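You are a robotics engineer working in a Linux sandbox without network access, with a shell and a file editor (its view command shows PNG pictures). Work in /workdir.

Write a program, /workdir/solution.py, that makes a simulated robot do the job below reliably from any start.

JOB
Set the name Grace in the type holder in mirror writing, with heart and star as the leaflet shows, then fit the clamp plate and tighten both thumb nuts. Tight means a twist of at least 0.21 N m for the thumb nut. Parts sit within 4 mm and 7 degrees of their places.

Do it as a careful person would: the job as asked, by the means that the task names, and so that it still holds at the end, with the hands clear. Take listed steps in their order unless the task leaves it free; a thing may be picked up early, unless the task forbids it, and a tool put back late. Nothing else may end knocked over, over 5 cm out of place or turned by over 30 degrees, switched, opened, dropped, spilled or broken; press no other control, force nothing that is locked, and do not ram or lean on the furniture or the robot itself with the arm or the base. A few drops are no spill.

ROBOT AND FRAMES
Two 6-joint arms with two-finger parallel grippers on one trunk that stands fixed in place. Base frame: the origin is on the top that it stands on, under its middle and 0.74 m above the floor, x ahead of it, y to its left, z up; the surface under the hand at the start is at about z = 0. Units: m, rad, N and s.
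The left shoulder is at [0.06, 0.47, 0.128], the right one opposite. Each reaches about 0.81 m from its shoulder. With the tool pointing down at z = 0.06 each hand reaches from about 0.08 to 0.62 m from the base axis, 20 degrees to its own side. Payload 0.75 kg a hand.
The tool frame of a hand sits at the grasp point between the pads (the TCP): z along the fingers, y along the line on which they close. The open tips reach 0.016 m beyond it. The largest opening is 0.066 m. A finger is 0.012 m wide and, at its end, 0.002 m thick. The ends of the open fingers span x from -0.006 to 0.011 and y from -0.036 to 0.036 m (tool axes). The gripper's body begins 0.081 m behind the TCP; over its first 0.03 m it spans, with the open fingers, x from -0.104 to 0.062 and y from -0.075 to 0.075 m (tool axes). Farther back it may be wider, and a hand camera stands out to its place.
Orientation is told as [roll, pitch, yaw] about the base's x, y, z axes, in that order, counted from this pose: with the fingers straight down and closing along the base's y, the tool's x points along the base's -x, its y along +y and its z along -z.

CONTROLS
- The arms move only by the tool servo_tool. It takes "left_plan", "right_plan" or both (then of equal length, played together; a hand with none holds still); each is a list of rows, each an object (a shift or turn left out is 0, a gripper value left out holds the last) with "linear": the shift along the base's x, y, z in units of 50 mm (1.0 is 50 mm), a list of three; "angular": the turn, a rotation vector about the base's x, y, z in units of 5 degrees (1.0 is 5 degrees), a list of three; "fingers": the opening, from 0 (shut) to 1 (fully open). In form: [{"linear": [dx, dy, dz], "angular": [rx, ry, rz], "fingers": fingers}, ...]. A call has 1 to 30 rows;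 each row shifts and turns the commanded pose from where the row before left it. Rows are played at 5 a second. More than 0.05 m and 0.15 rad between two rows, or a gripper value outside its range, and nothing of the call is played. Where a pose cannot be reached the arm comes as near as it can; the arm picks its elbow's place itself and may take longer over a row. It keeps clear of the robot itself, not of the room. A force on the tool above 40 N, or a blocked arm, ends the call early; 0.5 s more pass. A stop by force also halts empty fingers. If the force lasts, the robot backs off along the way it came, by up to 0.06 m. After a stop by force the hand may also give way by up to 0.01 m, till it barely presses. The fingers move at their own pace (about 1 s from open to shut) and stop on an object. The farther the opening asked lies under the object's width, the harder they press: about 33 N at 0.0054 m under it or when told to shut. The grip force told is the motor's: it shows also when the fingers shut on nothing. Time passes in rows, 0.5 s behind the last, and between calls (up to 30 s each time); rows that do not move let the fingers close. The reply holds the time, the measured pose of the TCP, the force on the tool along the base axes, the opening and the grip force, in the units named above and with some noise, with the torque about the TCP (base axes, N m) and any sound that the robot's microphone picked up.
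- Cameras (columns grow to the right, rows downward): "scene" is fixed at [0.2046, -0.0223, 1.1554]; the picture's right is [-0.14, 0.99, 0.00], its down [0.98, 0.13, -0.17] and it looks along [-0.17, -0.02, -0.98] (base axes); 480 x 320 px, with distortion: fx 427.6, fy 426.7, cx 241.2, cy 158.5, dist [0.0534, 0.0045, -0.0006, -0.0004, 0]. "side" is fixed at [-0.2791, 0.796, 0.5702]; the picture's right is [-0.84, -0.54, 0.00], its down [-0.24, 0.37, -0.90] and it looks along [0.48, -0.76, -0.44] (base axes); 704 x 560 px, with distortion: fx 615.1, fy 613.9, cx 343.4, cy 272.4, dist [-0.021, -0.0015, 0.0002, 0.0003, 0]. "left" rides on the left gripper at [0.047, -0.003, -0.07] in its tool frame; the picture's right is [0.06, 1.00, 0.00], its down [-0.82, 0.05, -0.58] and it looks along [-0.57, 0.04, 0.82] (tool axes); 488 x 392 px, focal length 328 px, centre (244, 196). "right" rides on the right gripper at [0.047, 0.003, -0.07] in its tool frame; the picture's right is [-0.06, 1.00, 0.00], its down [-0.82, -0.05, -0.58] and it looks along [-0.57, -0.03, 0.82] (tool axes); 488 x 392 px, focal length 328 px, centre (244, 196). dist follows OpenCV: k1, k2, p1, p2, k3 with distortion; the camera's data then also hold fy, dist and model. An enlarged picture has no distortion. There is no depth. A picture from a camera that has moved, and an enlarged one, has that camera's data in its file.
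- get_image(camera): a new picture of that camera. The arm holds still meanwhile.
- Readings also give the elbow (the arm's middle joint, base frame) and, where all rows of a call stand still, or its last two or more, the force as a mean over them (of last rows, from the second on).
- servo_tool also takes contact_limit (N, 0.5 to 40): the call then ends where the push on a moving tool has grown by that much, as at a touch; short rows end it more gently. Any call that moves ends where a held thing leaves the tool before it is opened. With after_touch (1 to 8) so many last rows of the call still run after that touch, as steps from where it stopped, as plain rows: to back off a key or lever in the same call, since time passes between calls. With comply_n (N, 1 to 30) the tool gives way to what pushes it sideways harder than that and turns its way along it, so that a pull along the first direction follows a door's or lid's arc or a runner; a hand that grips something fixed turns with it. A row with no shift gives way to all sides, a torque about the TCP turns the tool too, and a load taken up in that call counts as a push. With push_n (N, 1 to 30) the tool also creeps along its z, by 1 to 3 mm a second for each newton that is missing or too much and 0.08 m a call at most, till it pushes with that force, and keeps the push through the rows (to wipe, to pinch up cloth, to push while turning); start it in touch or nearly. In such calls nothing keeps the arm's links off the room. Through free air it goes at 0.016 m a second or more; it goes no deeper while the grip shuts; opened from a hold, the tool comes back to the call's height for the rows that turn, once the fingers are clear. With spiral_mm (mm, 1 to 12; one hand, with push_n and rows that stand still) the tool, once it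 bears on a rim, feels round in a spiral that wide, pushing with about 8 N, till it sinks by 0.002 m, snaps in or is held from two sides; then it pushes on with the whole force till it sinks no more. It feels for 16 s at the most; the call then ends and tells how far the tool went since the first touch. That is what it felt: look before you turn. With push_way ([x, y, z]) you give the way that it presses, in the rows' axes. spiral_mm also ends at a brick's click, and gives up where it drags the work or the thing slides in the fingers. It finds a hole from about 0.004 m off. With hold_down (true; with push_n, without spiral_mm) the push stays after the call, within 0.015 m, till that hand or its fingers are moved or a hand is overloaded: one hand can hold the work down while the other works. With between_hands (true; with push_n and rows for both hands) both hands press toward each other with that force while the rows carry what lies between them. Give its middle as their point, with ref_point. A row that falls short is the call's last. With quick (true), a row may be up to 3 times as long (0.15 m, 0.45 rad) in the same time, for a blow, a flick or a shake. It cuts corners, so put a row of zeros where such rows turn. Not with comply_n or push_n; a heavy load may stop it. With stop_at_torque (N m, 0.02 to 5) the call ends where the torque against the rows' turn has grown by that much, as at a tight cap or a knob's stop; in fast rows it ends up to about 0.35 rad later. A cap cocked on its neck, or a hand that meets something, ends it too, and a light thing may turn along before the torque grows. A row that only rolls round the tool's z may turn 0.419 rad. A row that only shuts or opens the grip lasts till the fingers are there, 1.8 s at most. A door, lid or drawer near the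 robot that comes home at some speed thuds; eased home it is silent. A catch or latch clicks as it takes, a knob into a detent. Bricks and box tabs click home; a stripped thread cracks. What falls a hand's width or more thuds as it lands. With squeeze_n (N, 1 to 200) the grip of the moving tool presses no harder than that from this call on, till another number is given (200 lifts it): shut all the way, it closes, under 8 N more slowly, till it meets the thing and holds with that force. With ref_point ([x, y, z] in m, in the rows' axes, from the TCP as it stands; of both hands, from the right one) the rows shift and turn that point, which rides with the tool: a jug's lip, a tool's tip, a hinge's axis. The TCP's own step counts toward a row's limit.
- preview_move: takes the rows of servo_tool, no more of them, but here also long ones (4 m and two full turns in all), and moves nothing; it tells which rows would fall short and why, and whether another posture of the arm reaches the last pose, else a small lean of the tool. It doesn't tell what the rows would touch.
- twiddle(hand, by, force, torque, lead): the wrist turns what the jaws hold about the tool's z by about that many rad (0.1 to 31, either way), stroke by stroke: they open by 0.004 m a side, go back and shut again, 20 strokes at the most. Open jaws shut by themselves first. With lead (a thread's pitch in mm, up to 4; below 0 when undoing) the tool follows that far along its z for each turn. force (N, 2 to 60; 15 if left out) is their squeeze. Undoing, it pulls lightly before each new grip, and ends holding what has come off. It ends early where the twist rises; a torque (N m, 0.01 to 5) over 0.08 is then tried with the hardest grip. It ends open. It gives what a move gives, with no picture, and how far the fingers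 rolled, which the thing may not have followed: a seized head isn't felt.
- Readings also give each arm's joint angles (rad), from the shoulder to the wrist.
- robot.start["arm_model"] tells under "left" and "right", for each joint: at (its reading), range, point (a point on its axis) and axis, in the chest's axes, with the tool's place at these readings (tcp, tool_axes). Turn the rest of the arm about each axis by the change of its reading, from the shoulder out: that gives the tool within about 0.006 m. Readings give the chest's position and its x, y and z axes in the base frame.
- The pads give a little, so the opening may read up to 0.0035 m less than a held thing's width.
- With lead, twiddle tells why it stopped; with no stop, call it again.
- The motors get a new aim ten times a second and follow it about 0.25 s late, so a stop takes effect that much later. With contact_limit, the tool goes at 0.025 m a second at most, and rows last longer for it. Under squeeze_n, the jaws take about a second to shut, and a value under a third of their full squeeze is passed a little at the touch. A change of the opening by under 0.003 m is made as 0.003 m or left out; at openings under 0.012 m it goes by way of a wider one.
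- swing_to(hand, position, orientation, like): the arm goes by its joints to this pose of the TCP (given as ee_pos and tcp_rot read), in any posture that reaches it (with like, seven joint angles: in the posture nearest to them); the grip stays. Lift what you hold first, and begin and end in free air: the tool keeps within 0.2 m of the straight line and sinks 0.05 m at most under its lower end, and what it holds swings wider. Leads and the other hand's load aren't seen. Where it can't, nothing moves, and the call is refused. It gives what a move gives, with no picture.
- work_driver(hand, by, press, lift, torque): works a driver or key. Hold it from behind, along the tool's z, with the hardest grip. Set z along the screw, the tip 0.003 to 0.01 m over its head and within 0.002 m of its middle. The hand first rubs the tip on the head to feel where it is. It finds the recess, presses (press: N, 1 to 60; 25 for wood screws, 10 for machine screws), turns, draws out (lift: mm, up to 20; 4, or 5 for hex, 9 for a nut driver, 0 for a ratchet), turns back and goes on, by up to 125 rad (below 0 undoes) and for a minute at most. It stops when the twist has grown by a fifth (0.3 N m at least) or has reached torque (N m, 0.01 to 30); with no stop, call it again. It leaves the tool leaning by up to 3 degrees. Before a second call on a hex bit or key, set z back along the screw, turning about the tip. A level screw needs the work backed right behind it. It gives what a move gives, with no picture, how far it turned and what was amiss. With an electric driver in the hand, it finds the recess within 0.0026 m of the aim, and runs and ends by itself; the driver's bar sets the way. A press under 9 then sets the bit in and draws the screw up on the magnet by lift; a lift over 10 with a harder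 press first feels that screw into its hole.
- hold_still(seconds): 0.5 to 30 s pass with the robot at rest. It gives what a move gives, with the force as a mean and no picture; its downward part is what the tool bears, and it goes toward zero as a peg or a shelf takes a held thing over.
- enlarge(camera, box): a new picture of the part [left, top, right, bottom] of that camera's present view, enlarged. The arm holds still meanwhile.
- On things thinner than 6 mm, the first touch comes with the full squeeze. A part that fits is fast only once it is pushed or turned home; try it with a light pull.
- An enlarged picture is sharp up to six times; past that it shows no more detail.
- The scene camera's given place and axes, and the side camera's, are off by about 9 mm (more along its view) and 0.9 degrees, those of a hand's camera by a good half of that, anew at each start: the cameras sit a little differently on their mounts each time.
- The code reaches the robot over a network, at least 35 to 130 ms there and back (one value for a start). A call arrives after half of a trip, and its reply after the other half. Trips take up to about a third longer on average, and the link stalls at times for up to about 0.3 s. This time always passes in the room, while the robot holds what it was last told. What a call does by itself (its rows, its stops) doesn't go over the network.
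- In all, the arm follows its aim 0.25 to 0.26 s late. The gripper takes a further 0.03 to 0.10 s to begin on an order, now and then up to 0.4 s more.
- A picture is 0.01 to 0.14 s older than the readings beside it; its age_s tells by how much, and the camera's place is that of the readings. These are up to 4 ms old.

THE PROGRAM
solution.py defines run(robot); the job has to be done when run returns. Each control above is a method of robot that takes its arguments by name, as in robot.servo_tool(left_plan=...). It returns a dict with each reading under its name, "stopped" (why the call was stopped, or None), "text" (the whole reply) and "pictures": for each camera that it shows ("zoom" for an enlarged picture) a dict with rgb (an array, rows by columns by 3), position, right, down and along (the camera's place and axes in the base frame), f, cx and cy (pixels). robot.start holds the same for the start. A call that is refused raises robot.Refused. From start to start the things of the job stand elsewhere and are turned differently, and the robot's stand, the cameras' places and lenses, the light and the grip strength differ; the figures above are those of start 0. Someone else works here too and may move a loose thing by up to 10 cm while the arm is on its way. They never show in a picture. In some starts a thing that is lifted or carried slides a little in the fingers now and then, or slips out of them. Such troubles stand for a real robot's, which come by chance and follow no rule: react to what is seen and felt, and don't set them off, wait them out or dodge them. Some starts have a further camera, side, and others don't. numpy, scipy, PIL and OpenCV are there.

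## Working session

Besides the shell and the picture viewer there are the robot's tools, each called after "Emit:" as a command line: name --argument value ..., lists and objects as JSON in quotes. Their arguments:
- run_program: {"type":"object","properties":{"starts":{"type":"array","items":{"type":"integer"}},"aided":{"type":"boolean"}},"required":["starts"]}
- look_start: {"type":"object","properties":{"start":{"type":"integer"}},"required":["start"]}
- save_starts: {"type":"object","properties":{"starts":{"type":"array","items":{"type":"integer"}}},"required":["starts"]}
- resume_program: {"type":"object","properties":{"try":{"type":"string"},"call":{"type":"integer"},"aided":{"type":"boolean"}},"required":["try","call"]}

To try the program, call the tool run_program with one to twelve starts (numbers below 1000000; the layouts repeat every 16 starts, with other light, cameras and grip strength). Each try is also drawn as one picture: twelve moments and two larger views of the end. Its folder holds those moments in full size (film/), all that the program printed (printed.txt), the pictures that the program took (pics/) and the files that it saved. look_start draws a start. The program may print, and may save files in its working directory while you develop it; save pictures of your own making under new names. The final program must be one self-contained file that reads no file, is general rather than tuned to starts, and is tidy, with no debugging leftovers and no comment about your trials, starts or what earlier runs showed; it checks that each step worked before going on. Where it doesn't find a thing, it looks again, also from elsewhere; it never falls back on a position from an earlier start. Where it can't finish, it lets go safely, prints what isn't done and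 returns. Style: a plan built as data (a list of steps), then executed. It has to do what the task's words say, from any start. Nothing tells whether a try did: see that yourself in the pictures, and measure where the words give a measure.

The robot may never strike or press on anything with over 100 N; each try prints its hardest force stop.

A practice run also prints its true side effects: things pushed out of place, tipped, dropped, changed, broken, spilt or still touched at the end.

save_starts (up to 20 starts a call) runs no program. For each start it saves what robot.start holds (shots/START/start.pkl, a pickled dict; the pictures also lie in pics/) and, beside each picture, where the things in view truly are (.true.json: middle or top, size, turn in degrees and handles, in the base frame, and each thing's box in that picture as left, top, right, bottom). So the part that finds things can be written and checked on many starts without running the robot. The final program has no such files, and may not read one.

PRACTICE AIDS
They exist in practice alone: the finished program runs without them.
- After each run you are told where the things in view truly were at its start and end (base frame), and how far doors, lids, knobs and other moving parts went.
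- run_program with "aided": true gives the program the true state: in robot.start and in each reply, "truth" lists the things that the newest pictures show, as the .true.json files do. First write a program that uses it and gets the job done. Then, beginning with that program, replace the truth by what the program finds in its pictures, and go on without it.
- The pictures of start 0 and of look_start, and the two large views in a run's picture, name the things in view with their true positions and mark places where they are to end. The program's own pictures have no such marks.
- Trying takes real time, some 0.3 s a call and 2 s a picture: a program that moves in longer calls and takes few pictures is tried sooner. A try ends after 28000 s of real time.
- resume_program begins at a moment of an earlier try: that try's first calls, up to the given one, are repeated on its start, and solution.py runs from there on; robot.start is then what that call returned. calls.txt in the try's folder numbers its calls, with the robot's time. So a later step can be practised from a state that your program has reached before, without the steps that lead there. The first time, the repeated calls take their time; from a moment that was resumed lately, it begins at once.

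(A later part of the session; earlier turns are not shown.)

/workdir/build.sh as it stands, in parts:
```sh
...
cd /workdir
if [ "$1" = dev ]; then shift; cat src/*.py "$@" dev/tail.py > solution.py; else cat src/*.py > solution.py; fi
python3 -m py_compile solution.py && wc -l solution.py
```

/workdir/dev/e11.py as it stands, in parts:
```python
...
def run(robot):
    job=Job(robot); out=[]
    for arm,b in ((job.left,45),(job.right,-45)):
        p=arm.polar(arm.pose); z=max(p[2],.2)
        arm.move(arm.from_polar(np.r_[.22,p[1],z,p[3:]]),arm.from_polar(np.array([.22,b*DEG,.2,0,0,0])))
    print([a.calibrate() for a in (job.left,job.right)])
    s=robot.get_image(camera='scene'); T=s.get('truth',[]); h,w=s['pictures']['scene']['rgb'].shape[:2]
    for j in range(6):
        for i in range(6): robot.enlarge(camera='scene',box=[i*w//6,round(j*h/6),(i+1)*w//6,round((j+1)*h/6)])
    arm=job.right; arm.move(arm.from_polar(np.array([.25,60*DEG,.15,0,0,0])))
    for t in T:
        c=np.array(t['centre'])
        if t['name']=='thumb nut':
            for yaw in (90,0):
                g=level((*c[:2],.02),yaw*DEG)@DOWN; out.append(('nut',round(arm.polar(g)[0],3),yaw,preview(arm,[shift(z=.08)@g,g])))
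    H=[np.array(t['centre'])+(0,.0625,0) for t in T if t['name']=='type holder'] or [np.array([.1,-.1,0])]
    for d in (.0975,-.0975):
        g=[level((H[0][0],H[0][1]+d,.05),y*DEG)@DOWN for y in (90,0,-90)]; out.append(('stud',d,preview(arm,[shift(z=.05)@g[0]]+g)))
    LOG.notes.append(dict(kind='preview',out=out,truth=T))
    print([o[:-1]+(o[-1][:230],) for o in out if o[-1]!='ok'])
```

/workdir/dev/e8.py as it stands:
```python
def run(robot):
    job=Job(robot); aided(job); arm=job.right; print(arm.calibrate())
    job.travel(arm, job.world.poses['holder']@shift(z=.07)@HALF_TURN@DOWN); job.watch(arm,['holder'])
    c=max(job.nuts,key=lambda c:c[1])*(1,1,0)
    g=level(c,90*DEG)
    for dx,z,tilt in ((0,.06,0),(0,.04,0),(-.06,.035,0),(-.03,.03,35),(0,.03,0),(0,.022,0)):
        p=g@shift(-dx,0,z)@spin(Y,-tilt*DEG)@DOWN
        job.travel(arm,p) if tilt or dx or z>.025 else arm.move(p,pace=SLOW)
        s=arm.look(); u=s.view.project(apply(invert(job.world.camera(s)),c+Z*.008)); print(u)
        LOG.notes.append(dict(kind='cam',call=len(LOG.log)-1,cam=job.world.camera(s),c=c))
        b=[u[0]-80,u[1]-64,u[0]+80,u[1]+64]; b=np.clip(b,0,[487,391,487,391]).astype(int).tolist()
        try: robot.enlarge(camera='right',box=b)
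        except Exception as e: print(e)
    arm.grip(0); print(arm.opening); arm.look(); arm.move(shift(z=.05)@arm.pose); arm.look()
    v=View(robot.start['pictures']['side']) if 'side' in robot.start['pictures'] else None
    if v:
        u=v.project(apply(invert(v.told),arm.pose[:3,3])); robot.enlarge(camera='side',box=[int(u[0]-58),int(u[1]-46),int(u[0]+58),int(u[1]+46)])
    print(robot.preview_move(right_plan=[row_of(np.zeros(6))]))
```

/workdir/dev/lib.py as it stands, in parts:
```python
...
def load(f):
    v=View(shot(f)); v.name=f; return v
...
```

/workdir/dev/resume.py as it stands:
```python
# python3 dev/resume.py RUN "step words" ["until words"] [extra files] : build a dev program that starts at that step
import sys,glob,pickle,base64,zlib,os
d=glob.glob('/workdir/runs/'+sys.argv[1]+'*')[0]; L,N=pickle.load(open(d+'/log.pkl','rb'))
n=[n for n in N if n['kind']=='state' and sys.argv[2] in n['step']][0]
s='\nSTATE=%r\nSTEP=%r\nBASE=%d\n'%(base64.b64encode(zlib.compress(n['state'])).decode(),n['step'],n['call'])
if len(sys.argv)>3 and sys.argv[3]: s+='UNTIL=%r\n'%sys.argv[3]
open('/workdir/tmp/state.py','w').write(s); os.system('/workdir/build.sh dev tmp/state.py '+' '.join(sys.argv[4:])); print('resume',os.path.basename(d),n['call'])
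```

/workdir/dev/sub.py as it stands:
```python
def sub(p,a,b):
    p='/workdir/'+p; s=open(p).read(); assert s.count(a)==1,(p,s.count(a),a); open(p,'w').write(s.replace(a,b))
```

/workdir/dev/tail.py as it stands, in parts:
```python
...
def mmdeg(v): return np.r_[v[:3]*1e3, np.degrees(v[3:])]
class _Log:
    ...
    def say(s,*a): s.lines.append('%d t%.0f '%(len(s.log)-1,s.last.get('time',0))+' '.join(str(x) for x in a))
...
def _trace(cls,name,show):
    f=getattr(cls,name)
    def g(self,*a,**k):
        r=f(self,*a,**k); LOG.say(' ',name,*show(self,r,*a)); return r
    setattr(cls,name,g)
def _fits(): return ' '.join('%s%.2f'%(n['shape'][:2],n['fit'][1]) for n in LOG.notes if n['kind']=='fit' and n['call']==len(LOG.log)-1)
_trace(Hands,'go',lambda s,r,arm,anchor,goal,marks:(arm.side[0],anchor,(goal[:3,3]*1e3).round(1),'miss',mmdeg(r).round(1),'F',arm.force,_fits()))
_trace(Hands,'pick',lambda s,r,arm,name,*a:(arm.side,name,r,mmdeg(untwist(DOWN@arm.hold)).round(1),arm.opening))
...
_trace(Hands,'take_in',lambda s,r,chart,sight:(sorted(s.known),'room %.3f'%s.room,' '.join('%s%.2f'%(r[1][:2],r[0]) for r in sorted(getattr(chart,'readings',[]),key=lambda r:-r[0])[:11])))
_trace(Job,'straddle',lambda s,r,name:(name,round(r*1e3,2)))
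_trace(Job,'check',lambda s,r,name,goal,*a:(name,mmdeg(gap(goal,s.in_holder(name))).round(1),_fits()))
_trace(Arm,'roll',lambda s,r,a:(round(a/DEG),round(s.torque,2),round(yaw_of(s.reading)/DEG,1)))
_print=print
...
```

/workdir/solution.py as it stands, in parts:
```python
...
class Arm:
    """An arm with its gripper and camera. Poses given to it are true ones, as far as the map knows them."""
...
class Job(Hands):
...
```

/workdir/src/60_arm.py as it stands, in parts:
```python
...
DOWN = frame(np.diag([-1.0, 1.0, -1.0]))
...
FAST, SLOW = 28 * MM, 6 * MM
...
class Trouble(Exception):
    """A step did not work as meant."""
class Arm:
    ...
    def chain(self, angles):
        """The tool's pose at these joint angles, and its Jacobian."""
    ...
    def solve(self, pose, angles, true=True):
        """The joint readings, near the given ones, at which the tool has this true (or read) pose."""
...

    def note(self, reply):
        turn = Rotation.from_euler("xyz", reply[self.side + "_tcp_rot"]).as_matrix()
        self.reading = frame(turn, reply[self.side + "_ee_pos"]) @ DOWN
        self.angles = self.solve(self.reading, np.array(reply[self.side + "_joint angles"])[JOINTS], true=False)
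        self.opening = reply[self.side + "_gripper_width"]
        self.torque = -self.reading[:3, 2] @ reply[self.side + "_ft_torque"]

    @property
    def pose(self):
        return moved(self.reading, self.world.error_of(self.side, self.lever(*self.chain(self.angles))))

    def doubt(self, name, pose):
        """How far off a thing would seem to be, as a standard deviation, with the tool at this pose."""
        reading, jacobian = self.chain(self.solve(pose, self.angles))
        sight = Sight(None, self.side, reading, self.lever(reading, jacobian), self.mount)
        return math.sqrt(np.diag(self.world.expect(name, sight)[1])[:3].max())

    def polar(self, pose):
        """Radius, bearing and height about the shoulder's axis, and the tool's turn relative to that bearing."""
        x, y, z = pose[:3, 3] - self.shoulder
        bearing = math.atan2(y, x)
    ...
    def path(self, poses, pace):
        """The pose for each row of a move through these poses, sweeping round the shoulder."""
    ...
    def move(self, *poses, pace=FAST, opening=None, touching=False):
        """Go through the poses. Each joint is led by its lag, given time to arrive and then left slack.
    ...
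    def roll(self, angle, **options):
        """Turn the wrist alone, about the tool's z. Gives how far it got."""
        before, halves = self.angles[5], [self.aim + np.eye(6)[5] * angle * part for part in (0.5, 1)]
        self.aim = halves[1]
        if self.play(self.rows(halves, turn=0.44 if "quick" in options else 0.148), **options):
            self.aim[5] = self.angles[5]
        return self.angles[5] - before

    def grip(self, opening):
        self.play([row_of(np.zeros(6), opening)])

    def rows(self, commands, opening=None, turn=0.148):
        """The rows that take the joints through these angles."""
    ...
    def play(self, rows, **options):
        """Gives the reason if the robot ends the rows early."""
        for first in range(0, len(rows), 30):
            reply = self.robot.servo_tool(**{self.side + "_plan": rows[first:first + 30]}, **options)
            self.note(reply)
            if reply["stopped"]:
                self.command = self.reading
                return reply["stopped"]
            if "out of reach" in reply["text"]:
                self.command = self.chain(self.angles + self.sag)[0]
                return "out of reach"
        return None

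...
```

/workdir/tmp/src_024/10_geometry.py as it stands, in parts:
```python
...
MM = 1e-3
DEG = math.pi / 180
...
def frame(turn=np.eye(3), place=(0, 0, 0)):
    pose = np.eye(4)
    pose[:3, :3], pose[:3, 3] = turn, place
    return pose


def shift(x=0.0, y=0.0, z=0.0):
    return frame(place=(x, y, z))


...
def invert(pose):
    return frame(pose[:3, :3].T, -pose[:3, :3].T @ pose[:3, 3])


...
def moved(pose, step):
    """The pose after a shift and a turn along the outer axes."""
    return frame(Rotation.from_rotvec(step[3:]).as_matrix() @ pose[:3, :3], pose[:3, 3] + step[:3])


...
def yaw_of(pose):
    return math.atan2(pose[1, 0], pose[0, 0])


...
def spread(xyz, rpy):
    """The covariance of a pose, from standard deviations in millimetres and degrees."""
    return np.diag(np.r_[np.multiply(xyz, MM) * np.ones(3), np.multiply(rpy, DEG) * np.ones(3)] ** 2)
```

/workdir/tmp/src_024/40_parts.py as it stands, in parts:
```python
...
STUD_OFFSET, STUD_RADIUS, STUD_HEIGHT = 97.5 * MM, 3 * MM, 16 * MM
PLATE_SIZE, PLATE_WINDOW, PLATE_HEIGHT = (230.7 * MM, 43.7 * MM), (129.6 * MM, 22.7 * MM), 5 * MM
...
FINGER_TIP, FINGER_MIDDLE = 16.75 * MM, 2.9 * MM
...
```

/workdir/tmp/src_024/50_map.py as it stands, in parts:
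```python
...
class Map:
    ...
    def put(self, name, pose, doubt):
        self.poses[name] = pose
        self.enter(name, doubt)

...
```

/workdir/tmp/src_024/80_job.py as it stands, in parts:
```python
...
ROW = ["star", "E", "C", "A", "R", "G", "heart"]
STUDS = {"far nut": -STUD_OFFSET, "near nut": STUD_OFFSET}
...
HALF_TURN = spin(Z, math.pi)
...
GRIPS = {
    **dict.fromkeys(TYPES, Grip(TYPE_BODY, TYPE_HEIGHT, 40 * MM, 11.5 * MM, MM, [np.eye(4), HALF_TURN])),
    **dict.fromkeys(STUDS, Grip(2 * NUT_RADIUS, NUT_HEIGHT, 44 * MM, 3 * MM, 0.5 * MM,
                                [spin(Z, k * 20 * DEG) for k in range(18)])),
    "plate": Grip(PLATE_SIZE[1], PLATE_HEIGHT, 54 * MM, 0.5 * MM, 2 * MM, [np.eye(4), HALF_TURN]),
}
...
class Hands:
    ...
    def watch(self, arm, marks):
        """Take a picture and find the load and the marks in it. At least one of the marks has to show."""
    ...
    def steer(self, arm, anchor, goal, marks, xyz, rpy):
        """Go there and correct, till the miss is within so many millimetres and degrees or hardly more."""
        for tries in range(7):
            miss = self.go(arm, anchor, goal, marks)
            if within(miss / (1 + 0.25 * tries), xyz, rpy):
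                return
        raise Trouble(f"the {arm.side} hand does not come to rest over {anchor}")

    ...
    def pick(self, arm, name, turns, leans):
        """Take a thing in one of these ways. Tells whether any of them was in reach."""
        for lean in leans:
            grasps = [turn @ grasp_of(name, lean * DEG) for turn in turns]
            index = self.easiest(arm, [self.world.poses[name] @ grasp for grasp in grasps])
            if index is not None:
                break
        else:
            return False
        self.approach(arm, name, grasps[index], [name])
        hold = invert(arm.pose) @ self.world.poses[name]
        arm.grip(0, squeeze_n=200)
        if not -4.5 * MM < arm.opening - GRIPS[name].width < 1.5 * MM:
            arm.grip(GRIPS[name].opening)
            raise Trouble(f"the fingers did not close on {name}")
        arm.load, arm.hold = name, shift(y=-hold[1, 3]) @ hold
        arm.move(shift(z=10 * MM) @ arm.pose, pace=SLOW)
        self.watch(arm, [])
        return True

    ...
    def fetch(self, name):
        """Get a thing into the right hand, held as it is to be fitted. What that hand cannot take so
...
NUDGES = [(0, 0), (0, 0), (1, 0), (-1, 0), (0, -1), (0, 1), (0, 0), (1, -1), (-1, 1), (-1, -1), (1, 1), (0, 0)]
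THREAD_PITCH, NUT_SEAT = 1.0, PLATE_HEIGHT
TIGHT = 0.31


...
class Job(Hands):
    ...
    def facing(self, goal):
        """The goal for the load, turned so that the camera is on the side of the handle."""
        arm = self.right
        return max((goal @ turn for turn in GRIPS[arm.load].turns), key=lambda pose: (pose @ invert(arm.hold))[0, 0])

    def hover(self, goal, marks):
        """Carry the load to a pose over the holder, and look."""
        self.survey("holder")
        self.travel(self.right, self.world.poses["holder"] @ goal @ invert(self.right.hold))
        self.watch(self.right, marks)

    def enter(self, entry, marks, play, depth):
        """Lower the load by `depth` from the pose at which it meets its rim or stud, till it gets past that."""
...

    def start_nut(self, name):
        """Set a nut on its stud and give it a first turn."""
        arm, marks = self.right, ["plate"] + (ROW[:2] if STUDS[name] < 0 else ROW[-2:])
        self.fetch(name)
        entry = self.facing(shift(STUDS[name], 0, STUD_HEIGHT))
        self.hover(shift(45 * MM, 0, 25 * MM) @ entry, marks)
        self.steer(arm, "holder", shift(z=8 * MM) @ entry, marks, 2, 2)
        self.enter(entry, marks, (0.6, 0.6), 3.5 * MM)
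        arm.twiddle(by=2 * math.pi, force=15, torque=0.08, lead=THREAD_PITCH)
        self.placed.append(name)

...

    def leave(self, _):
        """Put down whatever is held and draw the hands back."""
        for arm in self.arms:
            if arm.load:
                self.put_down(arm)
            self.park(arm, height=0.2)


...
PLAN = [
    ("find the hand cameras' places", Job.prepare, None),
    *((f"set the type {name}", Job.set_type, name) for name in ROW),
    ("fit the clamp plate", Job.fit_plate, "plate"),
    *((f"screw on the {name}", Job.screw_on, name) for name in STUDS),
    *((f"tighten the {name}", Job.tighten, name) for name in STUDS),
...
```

```bash
cd /workdir && python3 - <<'E'
import sys; sys.path.insert(0,'dev')
from sub import sub
A='src/60_arm.py'; J='src/80_job.py'
sub(A,'''                self.command = self.chain(self.angles + self.sag)[0]
                return "out of reach"
''','''                self.aim, self.command = self.angles, self.chain(self.angles + self.sag)[0]
''')
sub(A,'''        self.aim = halves[1]
        if self.play(self.rows(halves, turn=0.44 if "quick" in options else 0.148), **options):
            self.aim[5] = self.angles[5]
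        return self.angles[5] - before
''','''        self.aim = halves[1]
        if self.play(self.rows(halves, turn=0.44 if "quick" in options else 0.148), **options):
            self.aim[5] = self.angles[5]
        return self.angles[5] - before
''')
sub(A,'''    def doubt(self, name, pose):''','''    @property
    def wrist(self):
        """The point of the wrist's axis that lies beside the tool's origin, in the tool's frame."""
        return shift(*-self.world.errors[self.world.slots[self.side, "tool"]][:2])

    def doubt(self, name, pose):''')
sub(J,"        arm.grip(0, squeeze_n=200)\n        if not -4.5","        arm.grip(0)\n        if not -4.5")
s=open(J).read()
a=s.index('    def start_nut'); b=s.index('    def leave')
s=s[:a]+'''    def start_nut(self, name, marks):
        """Set a nut on its stud and give it a first stroke."""
        arm = self.right
        self.fetch(name)
        entry = self.facing(shift(STUDS[name], 0, STUD_HEIGHT))
        self.hover(shift(45 * MM, 0, 25 * MM) @ entry, marks)
        self.steer(arm, "holder", shift(z=8 * MM) @ entry, marks, 2, 2)
        self.enter(entry, marks, (0.6, 0.6), 3.5 * MM)
        arm.load, arm.hold = None, np.eye(4)
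        self.world.put(name, self.world.poses["holder"] @ shift(z=-7 * MM) @ entry, spread((0.5, 0.5, 3), 1))
        self.placed.append(name)
        self.stroke(name, SNUG)

    def stroke(self, name, torque):
        """Turn the gripped nut, briskly while it runs free and in small steps once it bears, then open the fingers
        and turn them back. Tells whether the torque was reached."""
        arm, reached = self.right, 0
        start = arm.aim[5]
        arm.roll(8 * DEG)
        if arm.torque < SNUG:
            arm.roll(STROKE - 8 * DEG, stop_at_torque=SNUG)
        while arm.aim[5] < start + STROKE - DEG and reached < 2:
            arm.roll(np.clip((torque - arm.torque) / 0.02, 2, 8) * DEG)
            reached += arm.torque >= torque
        arm.grip(GRIPS[name].width + 11 * MM)
        self.watch(arm, ["plate"] + (ROW[:2] if STUDS[name] < 0 else ROW[-2:]))
        arm.roll(start - arm.aim[5], quick=True)
        return reached == 2

    def turn_nut(self, name, torque):
        """Screw a nut down till it takes this torque."""
        arm, marks = self.right, ["plate"] + (ROW[:2] if STUDS[name] < 0 else ROW[-2:])
        axis = shift(STUDS[name], 0, TURNING_LEVEL + FINGER_TIP) @ HALF_TURN @ DOWN
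        if name not in self.placed:
            self.start_nut(name, marks)
        else:
            self.hover(shift(40 * MM, 0, 40 * MM) @ axis, marks)
            self.steer(arm, "holder", shift(z=22 * MM) @ axis, marks, (2, 2, 3), 2)
        for _ in range(26):
            self.steer(arm, "holder", axis @ invert(arm.wrist), marks, (0.9, 0.9, 1.8), (1.2, 1.2, 5))
            arm.grip(0)
            if not -4.5 * MM < arm.opening - GRIPS[name].width < 1.5 * MM:
                arm.grip(GRIPS[name].opening)
                self.placed.remove(name)
                self.known.discard(name)
                raise Trouble(f"{name} is not on its stud")
            if self.stroke(name, torque):
                arm.move(shift(z=30 * MM) @ arm.pose, pace=2 * SLOW)
                return
        raise Trouble(f"{name} does not get tight")

    def screw_on(self, name):
        self.turn_nut(name, SNUG)

    def tighten(self, name):
        self.turn_nut(name, TIGHT)

'''+s[b:]
s=s.replace('''THREAD_PITCH, NUT_SEAT = 1.0, PLATE_HEIGHT
TIGHT = 0.31
''','''TURNING_LEVEL, STROKE = 10.5 * MM, 160 * DEG
SNUG, TIGHT = 0.1, 0.3
''')
open(J,'w').write(s)
T='dev/tail.py'
sub(T,"_trace(Job,'straddle',lambda s,r,name:(name,round(r*1e3,2)))\n","_trace(Job,'stroke',lambda s,r,name,t:(name,r,'tool',mmdeg(s.world.errors[s.world.slots['right','tool']]).round(2),'sag',(s.right.sag*1e3).round()))\n")
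sub(T,"'F',arm.force,","'F',LOG.last.get(arm.side+'_ft_force'),")
sub(T,"(round(a/DEG),round(s.torque,2),round(yaw_of(s.reading)/DEG,1))","(round(a/DEG),round(r/DEG,1),'T',round(s.torque,2),'F',LOG.last['right_ft_force'],'pos',(s.reading[:3,3]*1e3).round(1),np.degrees(s.reading[:2,2]).round(1),s.opening)")
E
cat > dev/e13.py <<'E'

def _axis(job,_):
    arm=job.right
    arm.aim=arm.angles; C=SENT; arm.command=C; arm.sag=arm.solve(C,arm.angles,true=False)-arm.angles
    job.hover(shift(0,0,70*MM)@HALF_TURN@DOWN,ROW+['plate'])
    job.steer(arm,'holder',shift(0,0,50*MM)@HALF_TURN@DOWN,ROW+['plate'],2,2)
    for a in (80,80,-80,-80):
        arm.roll(a*DEG,quick=True); job.watch(arm,ROW+['plate']); LOG.say('tool',mmdeg(job.world.errors[job.world.slots['right','tool']]).round(2),_fits())
_pl=[p for p in PLAN if p[0]!='screw on the far nut']
PLAN.insert([p[0] for p in PLAN].index('screw on the far nut'),('screw on the far nut',_axis,None))
E
cat > dev/c3.py <<'E'
from lib import *
d=glob.glob('runs/024*')[0]; L,N=pickle.load(open(d+'/log.pkl','rb'))
out=''
for side in ('right','left'):
    rd=lambda r:frame(Rotation.from_euler("xyz",r[side+'_tcp_rot']).as_matrix(),r[side+'_ee_pos'])@DOWN
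    C=rd(L[0][2]); C[:3,:3]=DOWN[:3,:3]
    for i,(n,k,r) in enumerate(L[:461]):
        if n=='servo_tool' and side+'_plan' in k and 'refused' not in r:
            for row in k[side+'_plan']: C=moved(C,np.r_[np.array(row['linear'])*.05,np.array(row['angular'])*5*DEG])
    out+='%s=np.array(%r)\n'%('SENT' if side=='right' else 'SENTL',C.tolist())
open('tmp/sent.py','w').write('\n'+out)
E
python3 dev/c3.py; sed -i 's/^    arm=job.right$/    arm=job.right; l=job.left; l.aim=l.angles; l.command=SENTL; l.sag=l.solve(SENTL,l.angles,true=False)-l.angles/' dev/e13.py; python3 dev/resume.py 024 "screw on the far nut" "" tmp/sent.py dev/e13.py
```

```text
1390 solution.py
resume 024_start2 460
```

```bash
cd /workdir
ls runs | tail -3; wc -l solution.py; grep -n "^STEP=\|^BASE=" solution.py
```

```text
022_start25
023_start19
024_start2
1390 solution.py
1312:STEP='screw on the far nut'
1313:BASE=460
```

Emit:
resume_program --try "024_start2" --call 460

```text
start 2: the program ran to its end; ended at 970 s after 399 calls; force stops 0; side effects: none; picture: runs/025_start2/film.png
truly, at the start (base frame, m): star type middle [0.174, 0.104, 0.017], turned -66.0 degrees; letter e type middle [0.176, 0.226, 0.017], turned -69.0 degrees; letter c type middle [0.269, 0.147, 0.017], turned -66.0 degrees; letter a type middle [0.224, 0.247, 0.017], turned -69.0 degrees; letter r type middle [0.129, 0.205, 0.017], turned -69.0 degrees; letter g type middle [0.199, 0.176, 0.017], turned -63.0 degrees; heart type middle [0.151, 0.155, 0.017], turned -63.0 degrees; clamp plate middle [0.436, -0.331, 0.011], turned -69.0 degrees; thumb nut middle [0.225, -0.171, 0.008], turned 163.0 degrees; thumb nut middle [0.39, -0.143, 0.008], turned 34.0 degrees; type holder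 middle [0.3, -0.163, 0.024], turned -90.0 degrees; letter b type middle [0.246, 0.197, 0.017], turned -63.0 degrees; letter k type middle [0.221, 0.126, 0.017], turned -66.0 degrees; type case middle [0.199, 0.176, 0.004], turned -66.0 degrees; plate rest middle [0.409, -0.288, 0.007], turned -78.0 degrees; leaflet middle [0.628, -0.167, 0.133], turned -86.0 degrees
truly, at the end (base frame, m): star type middle [0.301, -0.046, 0.03], turned -90.0 degrees; letter e type middle [0.301, -0.064, 0.03], turned -90.0 degrees; letter c type middle [0.301, -0.08, 0.03], turned -90.0 degrees; letter a type middle [0.301, -0.097, 0.03], turned -90.0 degrees; letter r type middle [0.301, -0.115, 0.03], turned -90.0 degrees; letter g type middle [0.3, -0.133, 0.03], turned -90.0 degrees; heart type middle [0.301, -0.152, 0.03], turned -90.0 degrees; clamp plate middle [0.301, -0.099, 0.029], turned -90.0 degrees; thumb nut middle [0.3, -0.197, 0.039], turned 120.0 degrees; thumb nut middle [0.301, -0.002, 0.039], turned 13.0 degrees; letter b type middle [0.246, 0.197, 0.017], turned -63.0 degrees; type case middle [0.199, 0.176, 0.004], turned -66.0 degrees; letter k type middle [0.221, 0.126, 0.017], turned -66.0 degrees; type holder middle [0.3, -0.162, 0.024], turned -90.0 degrees; plate rest middle [0.407, -0.289, 0.007], turned -80.0 degrees
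19 t505 ## screw on the far nut: far nut is not where it was
399 t970 ## Done.
calls 400 time 970.4 cpu 12.6
```

```bash
cd /workdir; cut -c1-200 runs/025_start2/trace.txt | head -150
```

```text
0 t488 STEP screw on the far nut
4 t492   go r holder [ 0.  0. 50.] miss [-1.8  2.   2.9  0.5  0.3 -0.1] F [2.0, 2.8, 0.1] st0.90 E0.92 C0.85 A0.93 R0.95 G1.00 he0.00 PL0.90
6 t493   go r holder [ 0.  0. 50.] miss [-0.  -0.8  0.3 -0.  -0.  -0.2] F [-0.2, -1.5, -0.8] st0.87 E0.91 C0.87 A0.90 R0.96 G1.00 he0.00 PL0.82
7 t495   roll 80 79.3 T 0.0 F [1.2, 2.0, 0.7] pos [303.8 -98.3  69.5] [ 3.  -1.5] 0.0548
8 t495 tool [ 1.59  0.09 -1.37 -0.33 -0.34  0.02] st0.80 E0.92 C0.85 A0.86 R0.87 G0.86 he0.83 PL0.72
9 t497   roll 80 80.0 T -0.0 F [-0.4, -0.5, -0.5] pos [304.  -98.4  69.5] [ 3.2 -1.6] 0.0548
10 t497 tool [ 1.56  0.27 -1.24 -0.23 -0.09  0.02] st0.00 E0.89 C0.85 A0.85 R0.82 G0.85 he0.85 PL0.91
11 t498   roll -80 -79.7 T 0.0 F [0.2, 0.5, -0.1] pos [302.8 -98.3  69.5] [ 3.  -1.5] 0.0548
12 t498 tool [ 1.53  0.23 -1.2  -0.25 -0.08  0.02] st0.67 E0.79 C0.81 A0.86 R0.81 G0.88 he0.76 PL0.74
13 t500   roll -80 -79.8 T 0.01 F [-2.3, -2.2, -1.4] pos [301.5 -99.7  69.8] [ 2.5 -2. ] 0.0548
14 t500 tool [ 1.55  0.29 -1.08 -0.24 -0.07  0.02] st0.83 E0.88 C0.84 A0.88 R0.92 G1.00 he0.00 PL0.95
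14 t500 STEP screw on the far nut
19 t505 ## screw on the far nut: far nut is not where it was
40 t522   take_in ['A', 'B', 'C', 'E', 'G', 'K', 'R', 'far nut', 'heart', 'holder', 'near nut', 'plate', 'spot', 'star'] room 0.065 K0.89 B0.83 he0.59 st0.59 E0.57 st0.53 he0.52 he0.51 A0.51 he0.49 he
47 t545   go r far nut [ 0.5  0.  37.8] miss [ 2.8  0.3  1.5 -0.1 -0.  -0.1] F [-3.6, -2.4, -1.7] NU0.87
49 t546   go r far nut [ 0.5  0.  37.8] miss [ 2.4 -0.5 -1.6 -0.4 -0.1 -0.1] F [6.0, 3.8, 0.2] NU0.86
51 t548   go r far nut [ 0.5  0.  19.8] miss [ 0.3  1.   1.2 -0.1  0.  -0.1] F [-1.4, -0.5, -0.9] NU0.90
54 t550   pick right far nut True [ -0.5   0.  -20.8   0.1   0.5  -0.1] 0.027
58 t557   go r holder [-97.5   0.   24. ] miss [ 2.8 -0.3  3.4  0.2  0.4 -0.1] F [-1.7, -3.5, -1.5] NU0.87 PL0.76 st0.98 E0.00
60 t558   go r holder [-97.5   0.   24. ] miss [-1.3  0.8 -1.2  0.2  0.2 -0.1] F [1.3, 1.8, 0.5] NU0.79 NU0.79 PL0.82 st0.96 E0.00
62 t560   go r holder [-97.5   0.   18. ] miss [-1.3  1.   0.4  0.2  0.1 -0.1] F [-0.4, -1.2, -1.3] NU0.75 NU0.76 PL0.79 st0.96 E0.00
64 t561   go r holder [-97.5   0.   18. ] miss [-1.2  1.   0.   0.2  0.2 -0.1] F [1.5, 1.8, -0.1] NU0.74 NU0.76 PL0.86 st1.00 E0.00
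66 t562   go r holder [-97.5   0.   18. ] miss [-0.6  0.5 -0.4  0.1  0.  -0.1] F [-0.2, -0.8, -1.0] NU0.73 NU0.74 PL0.84 st0.97 E0.00
68 t564   go r holder [-97.5   0.   12.5] miss [-1.4  0.3 -2.1 -0.1  1.  -0.5] F [0.0, -2.2, -1.7] NU0.70 NU0.81 PL0.79 st1.00 E0.00
69 t565   roll 8 7.4 T 0.04 F [1.8, 1.8, 0.8] pos [303.   -2.1  53.6] [ 3.4 -1.6] 0.027
70 t569   roll 152 152.6 T 0.05 F [-0.4, -3.7, -3.3] pos [303.   -3.7  53.2] [ 3.9 -2.1] 0.027
73 t573   roll -160 -159.7 T -0.02 F [-0.7, -3.3, -1.2] pos [300.4  -1.4  53.9] [ 3.4 -1.7] 0.039
73 t573   stroke far nut False tool [ 1.52  0.32 -1.16 -0.22 -0.03  0.02] sag [  4.  -6.   3.  -7. -25.   6.]
75 t574   go r holder [-96.   -0.3  27.3] miss [-1.2 -1.7 -0.1  0.1 -0.   0. ] F [1.6, 1.9, -0.1] PL0.76 st1.00 E0.00
77 t576   go r holder [-96.   -0.3  27.3] miss [-0.4 -1.1 -0.   0.1 -0.1  0.1] F [0.1, 2.6, 0.2] PL0.77 st1.00 E0.00
79 t578   roll 8 7.6 T 0.04 F [-1.1, -2.4, -0.7] pos [302.6  -3.9  47.5] [ 3.  -1.9] 0.0262
80 t582   roll 152 152.5 T 0.05 F [-0.2, 0.0, -1.0] pos [301.6  -2.2  47.3] [ 3.6 -1.9] 0.0262
83 t585   roll -160 -159.8 T -0.01 F [-0.6, -1.0, -0.5] pos [301.5  -2.7  47.3] [ 3.1 -1.9] 0.0392
83 t585   stroke far nut False tool [ 1.49  0.46 -1.23 -0.04  0.01  0.02] sag [  2.  -4.  -1.  -8. -24.   6.]
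85 t586   go r holder [-96.   -0.5  27.3] miss [-0.1 -1.  -0.8 -0.  -0.4 -0.2] F [0.0, -0.3, -0.2] PL0.77 st0.98 E0.00
87 t588   go r holder [-96.   -0.5  27.3] miss [-1.1  0.3 -0.7  0.1 -0.  -0.2] F [1.6, 4.5, 0.8] PL0.73 st0.98 E0.00
89 t589   go r holder [-96.   -0.5  27.3] miss [-0.4  0.  -0.6  0.  -0.2 -0.2] F [-0.2, 0.6, -0.8] PL0.81 st0.98 E0.00
91 t591   roll 8 7.3 T 0.03 F [0.0, -0.6, 0.2] pos [301.8  -3.5  46.8] [ 3.  -1.9] 0.0266
92 t596   roll 152 152.2 T 0.04 F [1.4, 2.5, -1.1] pos [301.7  -3.1  46.8] [ 3.7 -2. ] 0.0266
95 t599   roll -160 -159.2 T -0.0 F [-0.3, -1.3, -1.1] pos [301.1  -3.4  47. ] [ 3.1 -1.8] 0.0386
95 t599   stroke far nut False tool [ 1.48  0.43 -1.22 -0.09  0.03  0.02] sag [  2.  -5.  -1.  -8. -24.   2.]
97 t600   go r holder [-96.   -0.4  27.3] miss [-0.7 -0.7 -0.6 -0.  -0.3  0.3] F [0.4, 0.3, -0.6] PL0.82 st0.98 E0.00
99 t602   roll 8 7.9 T 0.01 F [-0.3, -0.9, -0.5] pos [301.9  -3.3  46.7] [ 3.  -1.8] 0.027
100 t606   roll 152 152.3 T 0.04 F [-0.3, 0.3, 0.5] pos [301.8  -3.4  46.6] [ 3.8 -2. ] 0.027
103 t610   roll -160 -160.0 T -0.01 F [-0.4, -0.3, 0.0] pos [300.6  -4.   47. ] [ 2.9 -2. ] 0.039
103 t610   stroke far nut False tool [ 1.49  0.41 -1.22 -0.13  0.03  0.02] sag [  2.  -7.   1.  -9. -26.   5.]
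105 t611   go r holder [-96.   -0.4  27.3] miss [ 0.2 -0.2  0.5  0.1 -0.2 -0.1] F [-2.0, -3.1, -1.5] PL0.83 st0.98 E0.00
107 t613   roll 8 7.3 T 0.03 F [-3.4, -4.8, 0.0] pos [301.9  -4.   47.9] [ 3.  -1.8] 0.0264
108 t617   roll 152 152.5 T 0.03 F [0.9, 1.6, -0.1] pos [301.6  -3.1  47.6] [ 3.8 -1.9] 0.0264
111 t620   roll -160 -160.0 T -0.02 F [-1.1, -2.1, -0.8] pos [301.1  -2.8  47.8] [ 3.2 -1.6] 0.0392
111 t620   stroke far nut False tool [ 1.49  0.42 -1.22 -0.13  0.03  0.02] sag [  2.  -5.  -1. -10. -27.   5.]
113 t622   go r holder [-96.   -0.4  27.3] miss [-0.2 -0.5  0.1  0.1 -0.1  0.2] F [-2.2, -4.1, -2.2] PL0.78 st1.00 E0.00
115 t624   roll 8 7.8 T 0.05 F [-2.5, -4.9, -0.4] pos [301.7  -3.9  47.5] [ 3.  -1.8] 0.0264
116 t628   roll 152 152.1 T 0.05 F [-1.3, -4.5, -0.1] pos [301.7  -3.   47.4] [ 3.7 -2. ] 0.0264
119 t632   roll -160 -159.3 T -0.01 F [-0.2, -0.9, -1.3] pos [300.8  -2.4  48.1] [ 3.1 -1.7] 0.0394
119 t632   stroke far nut False tool [ 1.5   0.38 -1.15 -0.17  0.03  0.02] sag [  2.  -3.  -4. -10. -25.   6.]
121 t633   go r holder [-96.   -0.4  27.3] miss [-1.2  1.1  0.3  0.4  0.1  0.3] F [1.5, 4.0, 1.0] PL0.75 st0.98 E0.00
123 t634   go r holder [-96.   -0.4  27.3] miss [-1.3  0.2  0.2  0.2  0.2  0.1] F [1.2, 3.7, 0.8] PL0.73 st1.00 E0.00
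125 t636   go r holder [-96.   -0.4  27.3] miss [-0.5 -0.3  0.3  0.1 -0.1  0.1] F [0.6, 1.0, -1.4] PL0.76 st1.00 E0.00
127 t638   roll 8 7.5 T 0.06 F [0.0, -0.1, 1.0] pos [302.   -3.7  47.6] [ 2.9 -1.7] 0.027
128 t642   roll 152 152.6 T 0.03 F [-0.1, -2.6, 1.1] pos [301.9  -3.5  47.5] [ 3.7 -2. ] 0.027
131 t646   roll -160 -159.9 T -0.0 F [-0.4, -0.4, -0.7] pos [300.5  -2.6  47.4] [ 3.2 -1.7] 0.039
131 t646   stroke far nut False tool [ 1.49  0.37 -1.1  -0.19  0.05  0.02] sag [  2.  -2.  -4.  -9. -24.  10.]
133 t647   go r holder [-96.   -0.4  27.3] miss [-0.5 -0.   0.5  0.2 -0.1  0.3] F [-0.9, -1.7, -1.3] PL0.77 st0.94 E0.00
135 t649   roll 8 7.8 T 0.02 F [0.6, 0.9, 2.6] pos [301.9  -4.1  47.7] [ 3.  -1.8] 0.0264
136 t653   roll 152 152.5 T 0.06 F [0.1, -2.3, -0.2] pos [301.7  -3.   47.3] [ 3.8 -1.9] 0.0264
139 t656   roll -160 -160.2 T -0.05 F [-3.2, -4.1, -1.5] pos [301.4  -4.   47.9] [ 3.  -1.9] 0.0394
139 t656   stroke far nut False tool [ 1.5   0.36 -1.11 -0.2   0.04  0.02] sag [  2.  -1.  -4.  -9. -24.  12.]
141 t658   go r holder [-96.   -0.4  27.3] miss [-0.5 -0.2 -1.1  0.1 -0.2  0. ] F [-1.5, -5.2, -0.5] PL0.75 st0.98 E0.00
143 t660   roll 8 7.7 T 0.03 F [-0.4, 0.0, -0.9] pos [302.   -3.9  45.9] [ 3.  -1.9] 0.0264
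144 t664   roll 152 152.1 T 0.04 F [-0.5, -2.6, -3.3] pos [302.   -3.5  45.8] [ 3.6 -2.2] 0.0264
147 t667   roll -160 -159.7 T 0.0 F [-1.1, -0.9, -0.9] pos [300.5  -3.3  46.2] [ 2.9 -2. ] 0.0392
147 t667   stroke far nut False tool [ 1.51  0.36 -1.11 -0.21  0.04  0.02] sag [  2.  -2.  -5.  -8. -22.  12.]
149 t668   go r holder [-96.   -0.4  27.3] miss [-1.2  0.5 -0.8  0.1 -0.   0.1] F [1.6, 4.0, -0.3] PL0.77 st0.98 E0.00
151 t670   go r holder [-96.   -0.4  27.3] miss [-1.2  0.5 -1.5  0.2  0.1  0.1] F [2.6, 5.9, -0.4] PL0.77 st0.98 E0.00
153 t671   go r holder [-96.   -0.4  27.3] miss [ 0.5 -0.1 -1.3 -0.1 -0.4 -0.2] F [-1.0, -1.5, 0.0] PL0.80 st1.00 E0.00
155 t673   roll 8 7.5 T 0.04 F [-1.4, -2.8, -0.9] pos [301.9  -5.2  46.2] [ 2.9 -2.2] 0.027
156 t678   roll 152 152.4 T 0.04 F [2.4, 2.7, -3.8] pos [301.2  -2.5  46.1] [ 3.9 -2.1] 0.027
159 t681   roll -160 -160.1 T -0.01 F [-0.2, 0.2, -0.5] pos [299.7  -3.1  46.3] [ 3.1 -2. ] 0.039
159 t681   stroke far nut False tool [ 1.51  0.36 -1.07 -0.21  0.05  0.02] sag [  4.  -4.  -6. -10. -21.  14.]
161 t682   go r holder [-96.   -0.4  27.3] miss [-1.7 -1.5  1.3  0.4 -0.3  0.2] F [-0.3, 1.1, 0.4] PL0.84 st0.98 E0.00
163 t684   go r holder [-96.   -0.4  27.3] miss [-1.8  0.4  0.9  0.3  0.   0.2] F [-0.5, -0.8, -0.6] PL0.72 st0.98 E0.00
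165 t685   go r holder [-96.   -0.4  27.3] miss [-1.1  0.4  0.   0.3 -0.1 -0.1] F [0.5, 0.9, -0.6] PL0.70 st1.00 E0.00
167 t687   roll 8 7.5 T 0.01 F [4.7, 7.3, 4.5] pos [302.   -3.5  47.2] [ 3.1 -1.7] 0.0268
168 t691   roll 152 152.2 T 0.06 F [0.1, -0.3, -0.1] pos [302.1  -4.3  46.8] [ 3.7 -2. ] 0.0268
171 t694   roll -160 -159.6 T 0.03 F [-0.9, -3.8, -1.2] pos [300.8  -5.1  46.9] [ 2.8 -2.1] 0.0388
171 t694   stroke far nut False tool [ 1.51  0.37 -1.13 -0.2   0.06  0.02] sag [  1.  -5.   0.  -7. -22.  12.]
173 t696   go r holder [-96.   -0.4  27.3] miss [-0.1 -0.7 -0.1  0.1 -0.2 -0. ] F [0.5, 1.7, 1.1] PL0.78 st1.00 E0.00
175 t698   roll 8 7.6 T 0.06 F [-1.1, -1.7, -0.6] pos [301.6  -5.5  47.1] [ 2.8 -2.2] 0.0264
176 t702   roll 152 152.2 T 0.06 F [1.4, 4.0, -1.3] pos [301.3  -2.7  46.9] [ 3.8 -1.6] 0.0264
179 t706   roll -160 -159.8 T -0.03 F [0.4, -0.1, 0.1] pos [301.1  -5.   47.3] [ 2.9 -2. ] 0.0392
179 t706   stroke far nut False tool [ 1.51  0.36 -1.12 -0.21  0.06  0.02] sag [  1.  -5.  -0.  -7. -23.  13.]
181 t707   go r holder [-96.   -0.4  27.3] miss [ 0.3 -0.9  0.1  0.  -0.2  0.2] F [-2.3, -2.5, -0.4] PL0.80 st1.00 E0.00
183 t709   roll 8 7.8 T 0.04 F [-1.4, -2.7, -0.1] pos [301.8  -4.9  47.3] [ 3.  -1.8] 0.027
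184 t714   roll 152 152.1 T 0.04 F [0.0, 0.9, -1.6] pos [301.7  -3.2  47.2] [ 3.6 -1.8] 0.027
187 t717   roll -160 -160.0 T -0.02 F [-2.7, -4.9, -0.4] pos [300.9  -4.7  48. ] [ 2.9 -1.9] 0.039
187 t717   stroke far nut False tool [ 1.52  0.37 -1.1  -0.21  0.06  0.02] sag [  0.  -4.  -1.  -7. -24.  14.]
189 t718   go r holder [-96.   -0.4  27.3] miss [ 0.1  0.6  0.4  0.  -0.2  0.1] F [-1.5, -1.2, -0.6] PL0.83 st0.93 E0.00
191 t720   roll 8 7.8 T 0.03 F [0.2, -0.6, 0.7] pos [302.1  -4.9  47.5] [ 2.7 -2. ] 0.0266
192 t723   ! servo_tool stopped in row 11 (right hand): the torque grew by the amount asked; the commanded pose is now the measured one []
192 t723   roll 152 77.8 T -0.2 F [2.2, 2.0, 4.0] pos [301.1  -4.2  47.3] [ 3.2 -1.7] 0.0264
193 t724   roll 8 6.6 T 0.35 F [-4.2, -8.3, 0.0] pos [302.4  -3.7  47.2] [ 3.7 -1.8] 0.0264
194 t725   roll 2 2.0 T 0.37 F [-2.5, -5.9, 2.6] pos [302.5  -3.6  47.2] [ 3.9 -2. ] 0.0264
197 t728   roll -95 -95.3 T 0.03 F [-3.3, -6.1, -0.9] pos [303.5  -0.1  53.6] [ 2.5 -0.7] 0.0394
197 t728   stroke far nut True tool [ 1.52  0.37 -1.15 -0.21  0.06  0.02] sag [  1.  -4.  -1.  -8. -25.  16.]
198 t729 STEP screw on the near nut
203 t736   go r near nut [ 0.5  0.2 37.8] miss [-0.6  2.4 -1.3  0.1  0.1  1.5] F [0.7, 1.8, -1.0] NU0.97
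205 t737   go r near nut [ 0.5  0.2 37.8] miss [-1.   1.6 -1.4 -0.1  0.2  0.3] F [0.3, 1.2, -1.2] NU0.97
207 t738   go r near nut [ 0.5  0.2 19.8] miss [-0.6 -0.2  0.4 -0.  -0.   0.1] F [0.2, 1.7, -0.4] NU0.93
210 t741   pick right near nut True [ -0.3   0.  -20.2   0.3   0.2 -20.3] 0.027
214 t747   go r holder [97.5  0.  24. ] miss [-2.1 -2.  -5.2 -0.5  0.2  0.2] F [-1.3, -1.3, -2.1] NU0.56 NU0.68 PL0.82 G0.84 he0.88
216 t748   go r holder [97.5  0.  24. ] miss [-1.  -0.1 -0.7 -0.   0.2  0.3] F [-0.3, -0.6, -0.2] NU0.66 NU0.69 PL0.88 G0.85 he0.83
218 t750   go r holder [97.5  0.  18. ] miss [-0.7  1.5  0.3  0.1 -0.1 -0.1] F [1.5, 0.7, -0.3] NU0.65 NU0.66 PL0.92 G0.87 he0.89
220 t751   go r holder [97.5  0.  18. ] miss [-1.9  1.3  0.6  0.3  0.3 -0. ] F [2.5, 1.9, -0.1] NU0.71 NU0.74 PL0.89 G0.87 he0.82
222 t752   go r holder [97.5  0.  18. ] miss [-0.4 -0.3  0.9  0.   0.2  0.1] F [0.2, 0.3, -0.3] NU0.69 NU0.69 PL0.85 G0.86 he0.87
224 t754   go r holder [97.5  0.  12.5] miss [ 0.1 -0.4 -1.8 -0.4  0.1 -0.1] F [2.6, 0.7, -4.8] NU0.76 NU0.80 PL0.83 G0.82 he0.88
225 t755   roll 8 7.7 T -0.02 F [2.2, 1.3, -0.6] pos [ 302.9 -199.2   55. ] [ 3.3 -2.7] 0.027
226 t761   roll 152 154.5 T 0.05 F [1.3, -0.6, -6.6] pos [ 302.6 -200.2   55. ] [ 5.8 -3.8] 0.0272
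229 t765   roll -160 -162.6 T 0.01 F [-1.8, -2.8, -1.6] pos [ 300.4 -200.    56.5] [ 3.3 -2.5] 0.0392
229 t765   stroke near nut False tool [ 1.45  0.36 -0.65 -0.21  0.1   0.02] sag [ 15.  -5.  32. -33. -46.  50.]
231 t766   go r holder [99.  -0.4 27.3] miss [ 1.2 -2.5 -1.6 -0.  -0.7  0.1] F [-2.0, -1.5, 0.0] PL0.87 G0.82 he0.87
233 t767   go r holder [99.  -0.4 27.3] miss [-0.7 -0.3 -0.1  0.1 -0.   0.2] F [-0.1, 0.4, -0.5] PL0.97 G0.85 he0.90
235 t770   roll 8 8.0 T 0.05 F [0.5, 0.5, 0.2] pos [ 302.5 -199.3   49.6] [ 1.9 -2.4] 0.0264
236 t774   roll 152 154.8 T 0.01 F [1.3, -2.0, -1.1] pos [ 302.6 -200.7   49.5] [ 4.3 -3.5] 0.0264
239 t777   roll -160 -162.2 T -0.02 F [-2.6, -2.7, -0.3] pos [ 301.1 -200.4   50.9] [ 2.  -2.4] 0.0394
239 t777   stroke near nut False tool [ 1.43  0.35 -0.66 -0.2   0.1   0.02] sag [ 13.  -3.  26. -31. -46.  49.]
241 t778   go r holder [98.9 -0.4 27.3] miss [ 0.4 -1.2 -2.5 -0.1 -0.5 -0. ] F [-0.6, -0.3, -1.1] PL0.92 G0.86 he0.86
243 t780   go r holder [98.9 -0.4 27.3] miss [-1.3  0.2  0.1  0.2 -0.2 -0. ] F [0.8, 0.4, -0.5] PL0.96 G0.86 he0.89
245 t781   go r holder [98.9 -0.4 27.3] miss [-1.7  1.3  1.2  0.4  0.3  0.1] F [0.9, 1.1, -1.5] PL0.95 G0.87 he0.85
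247 t782   go r holder [98.9 -0.4 27.3] miss [-0.3  0.3  1.1  0.1 -0.  -0.2] F [-0.9, -0.5, -0.8] PL0.97 G0.87 he0.88
249 t785   roll 8 7.5 T 0.01 F [1.2, 1.1, 2.3] pos [ 302.7 -199.6   50.7] [ 1.7 -2.5] 0.0268
250 t789   roll 152 154.9 T 0.09 F [0.1, -0.7, 0.6] pos [ 302.6 -200.4   50.3] [ 4.5 -3.4] 0.0266
253 t793   roll -160 -162.2 T -0.02 F [-2.9, -3.9, 0.3] pos [ 300.5 -199.9   51.7] [ 2.2 -2.5] 0.0386
253 t793   stroke near nut False tool [ 1.41  0.35 -0.56 -0.2   0.11  0.02] sag [ 13.  -4.  30. -30. -48.  47.]
255 t794   go r holder [98.9 -0.4 27.3] miss [ 1.6 -1.5 -2.4 -0.3 -0.4  0.1] F [-0.5, -0.5, -0.5] PL0.93 G0.88 he0.85
257 t795   go r holder [98.9 -0.4 27.3] miss [-0.2 -0.1 -0.2  0.  -0.1 -0.2] F [-0.3, -0.5, -0.7] PL0.96 G0.87 he0.88
259 t797   roll 8 7.5 T -0.02 F [0.0, 0.3, 2.8] pos [ 302.6 -199.5   49.4] [ 1.7 -2.5] 0.027
260 t802   roll 152 155.1 T 0.05 F [0.1, -2.6, 0.4] pos [ 302.7 -200.1   49.2] [ 4.2 -3.6] 0.027
263 t805   roll -160 -162.0 T -0.02 F [-2.0, -2.5, -0.7] pos [ 301.1 -199.6   50.9] [ 2.2 -2.6] 0.039
263 t805   stroke near nut False tool [ 1.39  0.35 -0.52 -0.19  0.12  0.02] sag [ 14.  -4.  26. -32. -48.  49.]
265 t806   go r holder [98.9 -0.3 27.3] miss [ 0.  -1.2 -0.9  0.  -0.2  0.1] F [-1.0, -2.5, -2.0] PL0.96 G0.86 he0.87
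267 t807   go r holder [98.9 -0.3 27.3] miss [-1.1 -0.   0.4  0.2  0.   0.1] F [0.2, 0.0, -0.7] PL0.95 G0.86 he0.92
269 t809   roll 8 7.9 T 0.07 F [0.5, 0.5, -0.1] pos [ 302.6 -198.4   49.8] [ 1.9 -2.4] 0.0266
270 t814   roll 152 154.6 T 0.03 F [-0.9, -2.5, -0.8] pos [ 303.2 -201.1   50.1] [ 4.  -3.5] 0.0264
273 t817   roll -160 -162.2 T -0.01 F [-3.4, -3.6, -0.6] pos [ 301.4 -199.4   51.6] [ 2.2 -2.4] 0.0384
273 t817   stroke near nut False tool [ 1.38  0.35 -0.45 -0.19  0.12  0.02] sag [ 13.  -4.  25. -32. -48.  50.]
275 t818   go r holder [98.9 -0.3 27.3] miss [-0.3 -0.4 -1.2 -0.  -0.4 -0.2] F [-1.3, -0.5, -0.8] PL0.95 G0.86 he0.90
277 t821   roll 8 7.4 T 0.02 F [0.5, 1.4, 0.6] pos [ 302.7 -199.4   48.6] [ 1.7 -2.8] 0.0264
278 t825   roll 152 154.7 T 0.04 F [-2.7, -3.7, 1.1] pos [ 302.9 -200.8   48.5] [ 4.  -3.7] 0.0264
281 t828   roll -160 -161.5 T 0.01 F [-1.6, -2.9, -1.0] pos [ 301.8 -199.3   50.8] [ 2.1 -2.5] 0.0394
```

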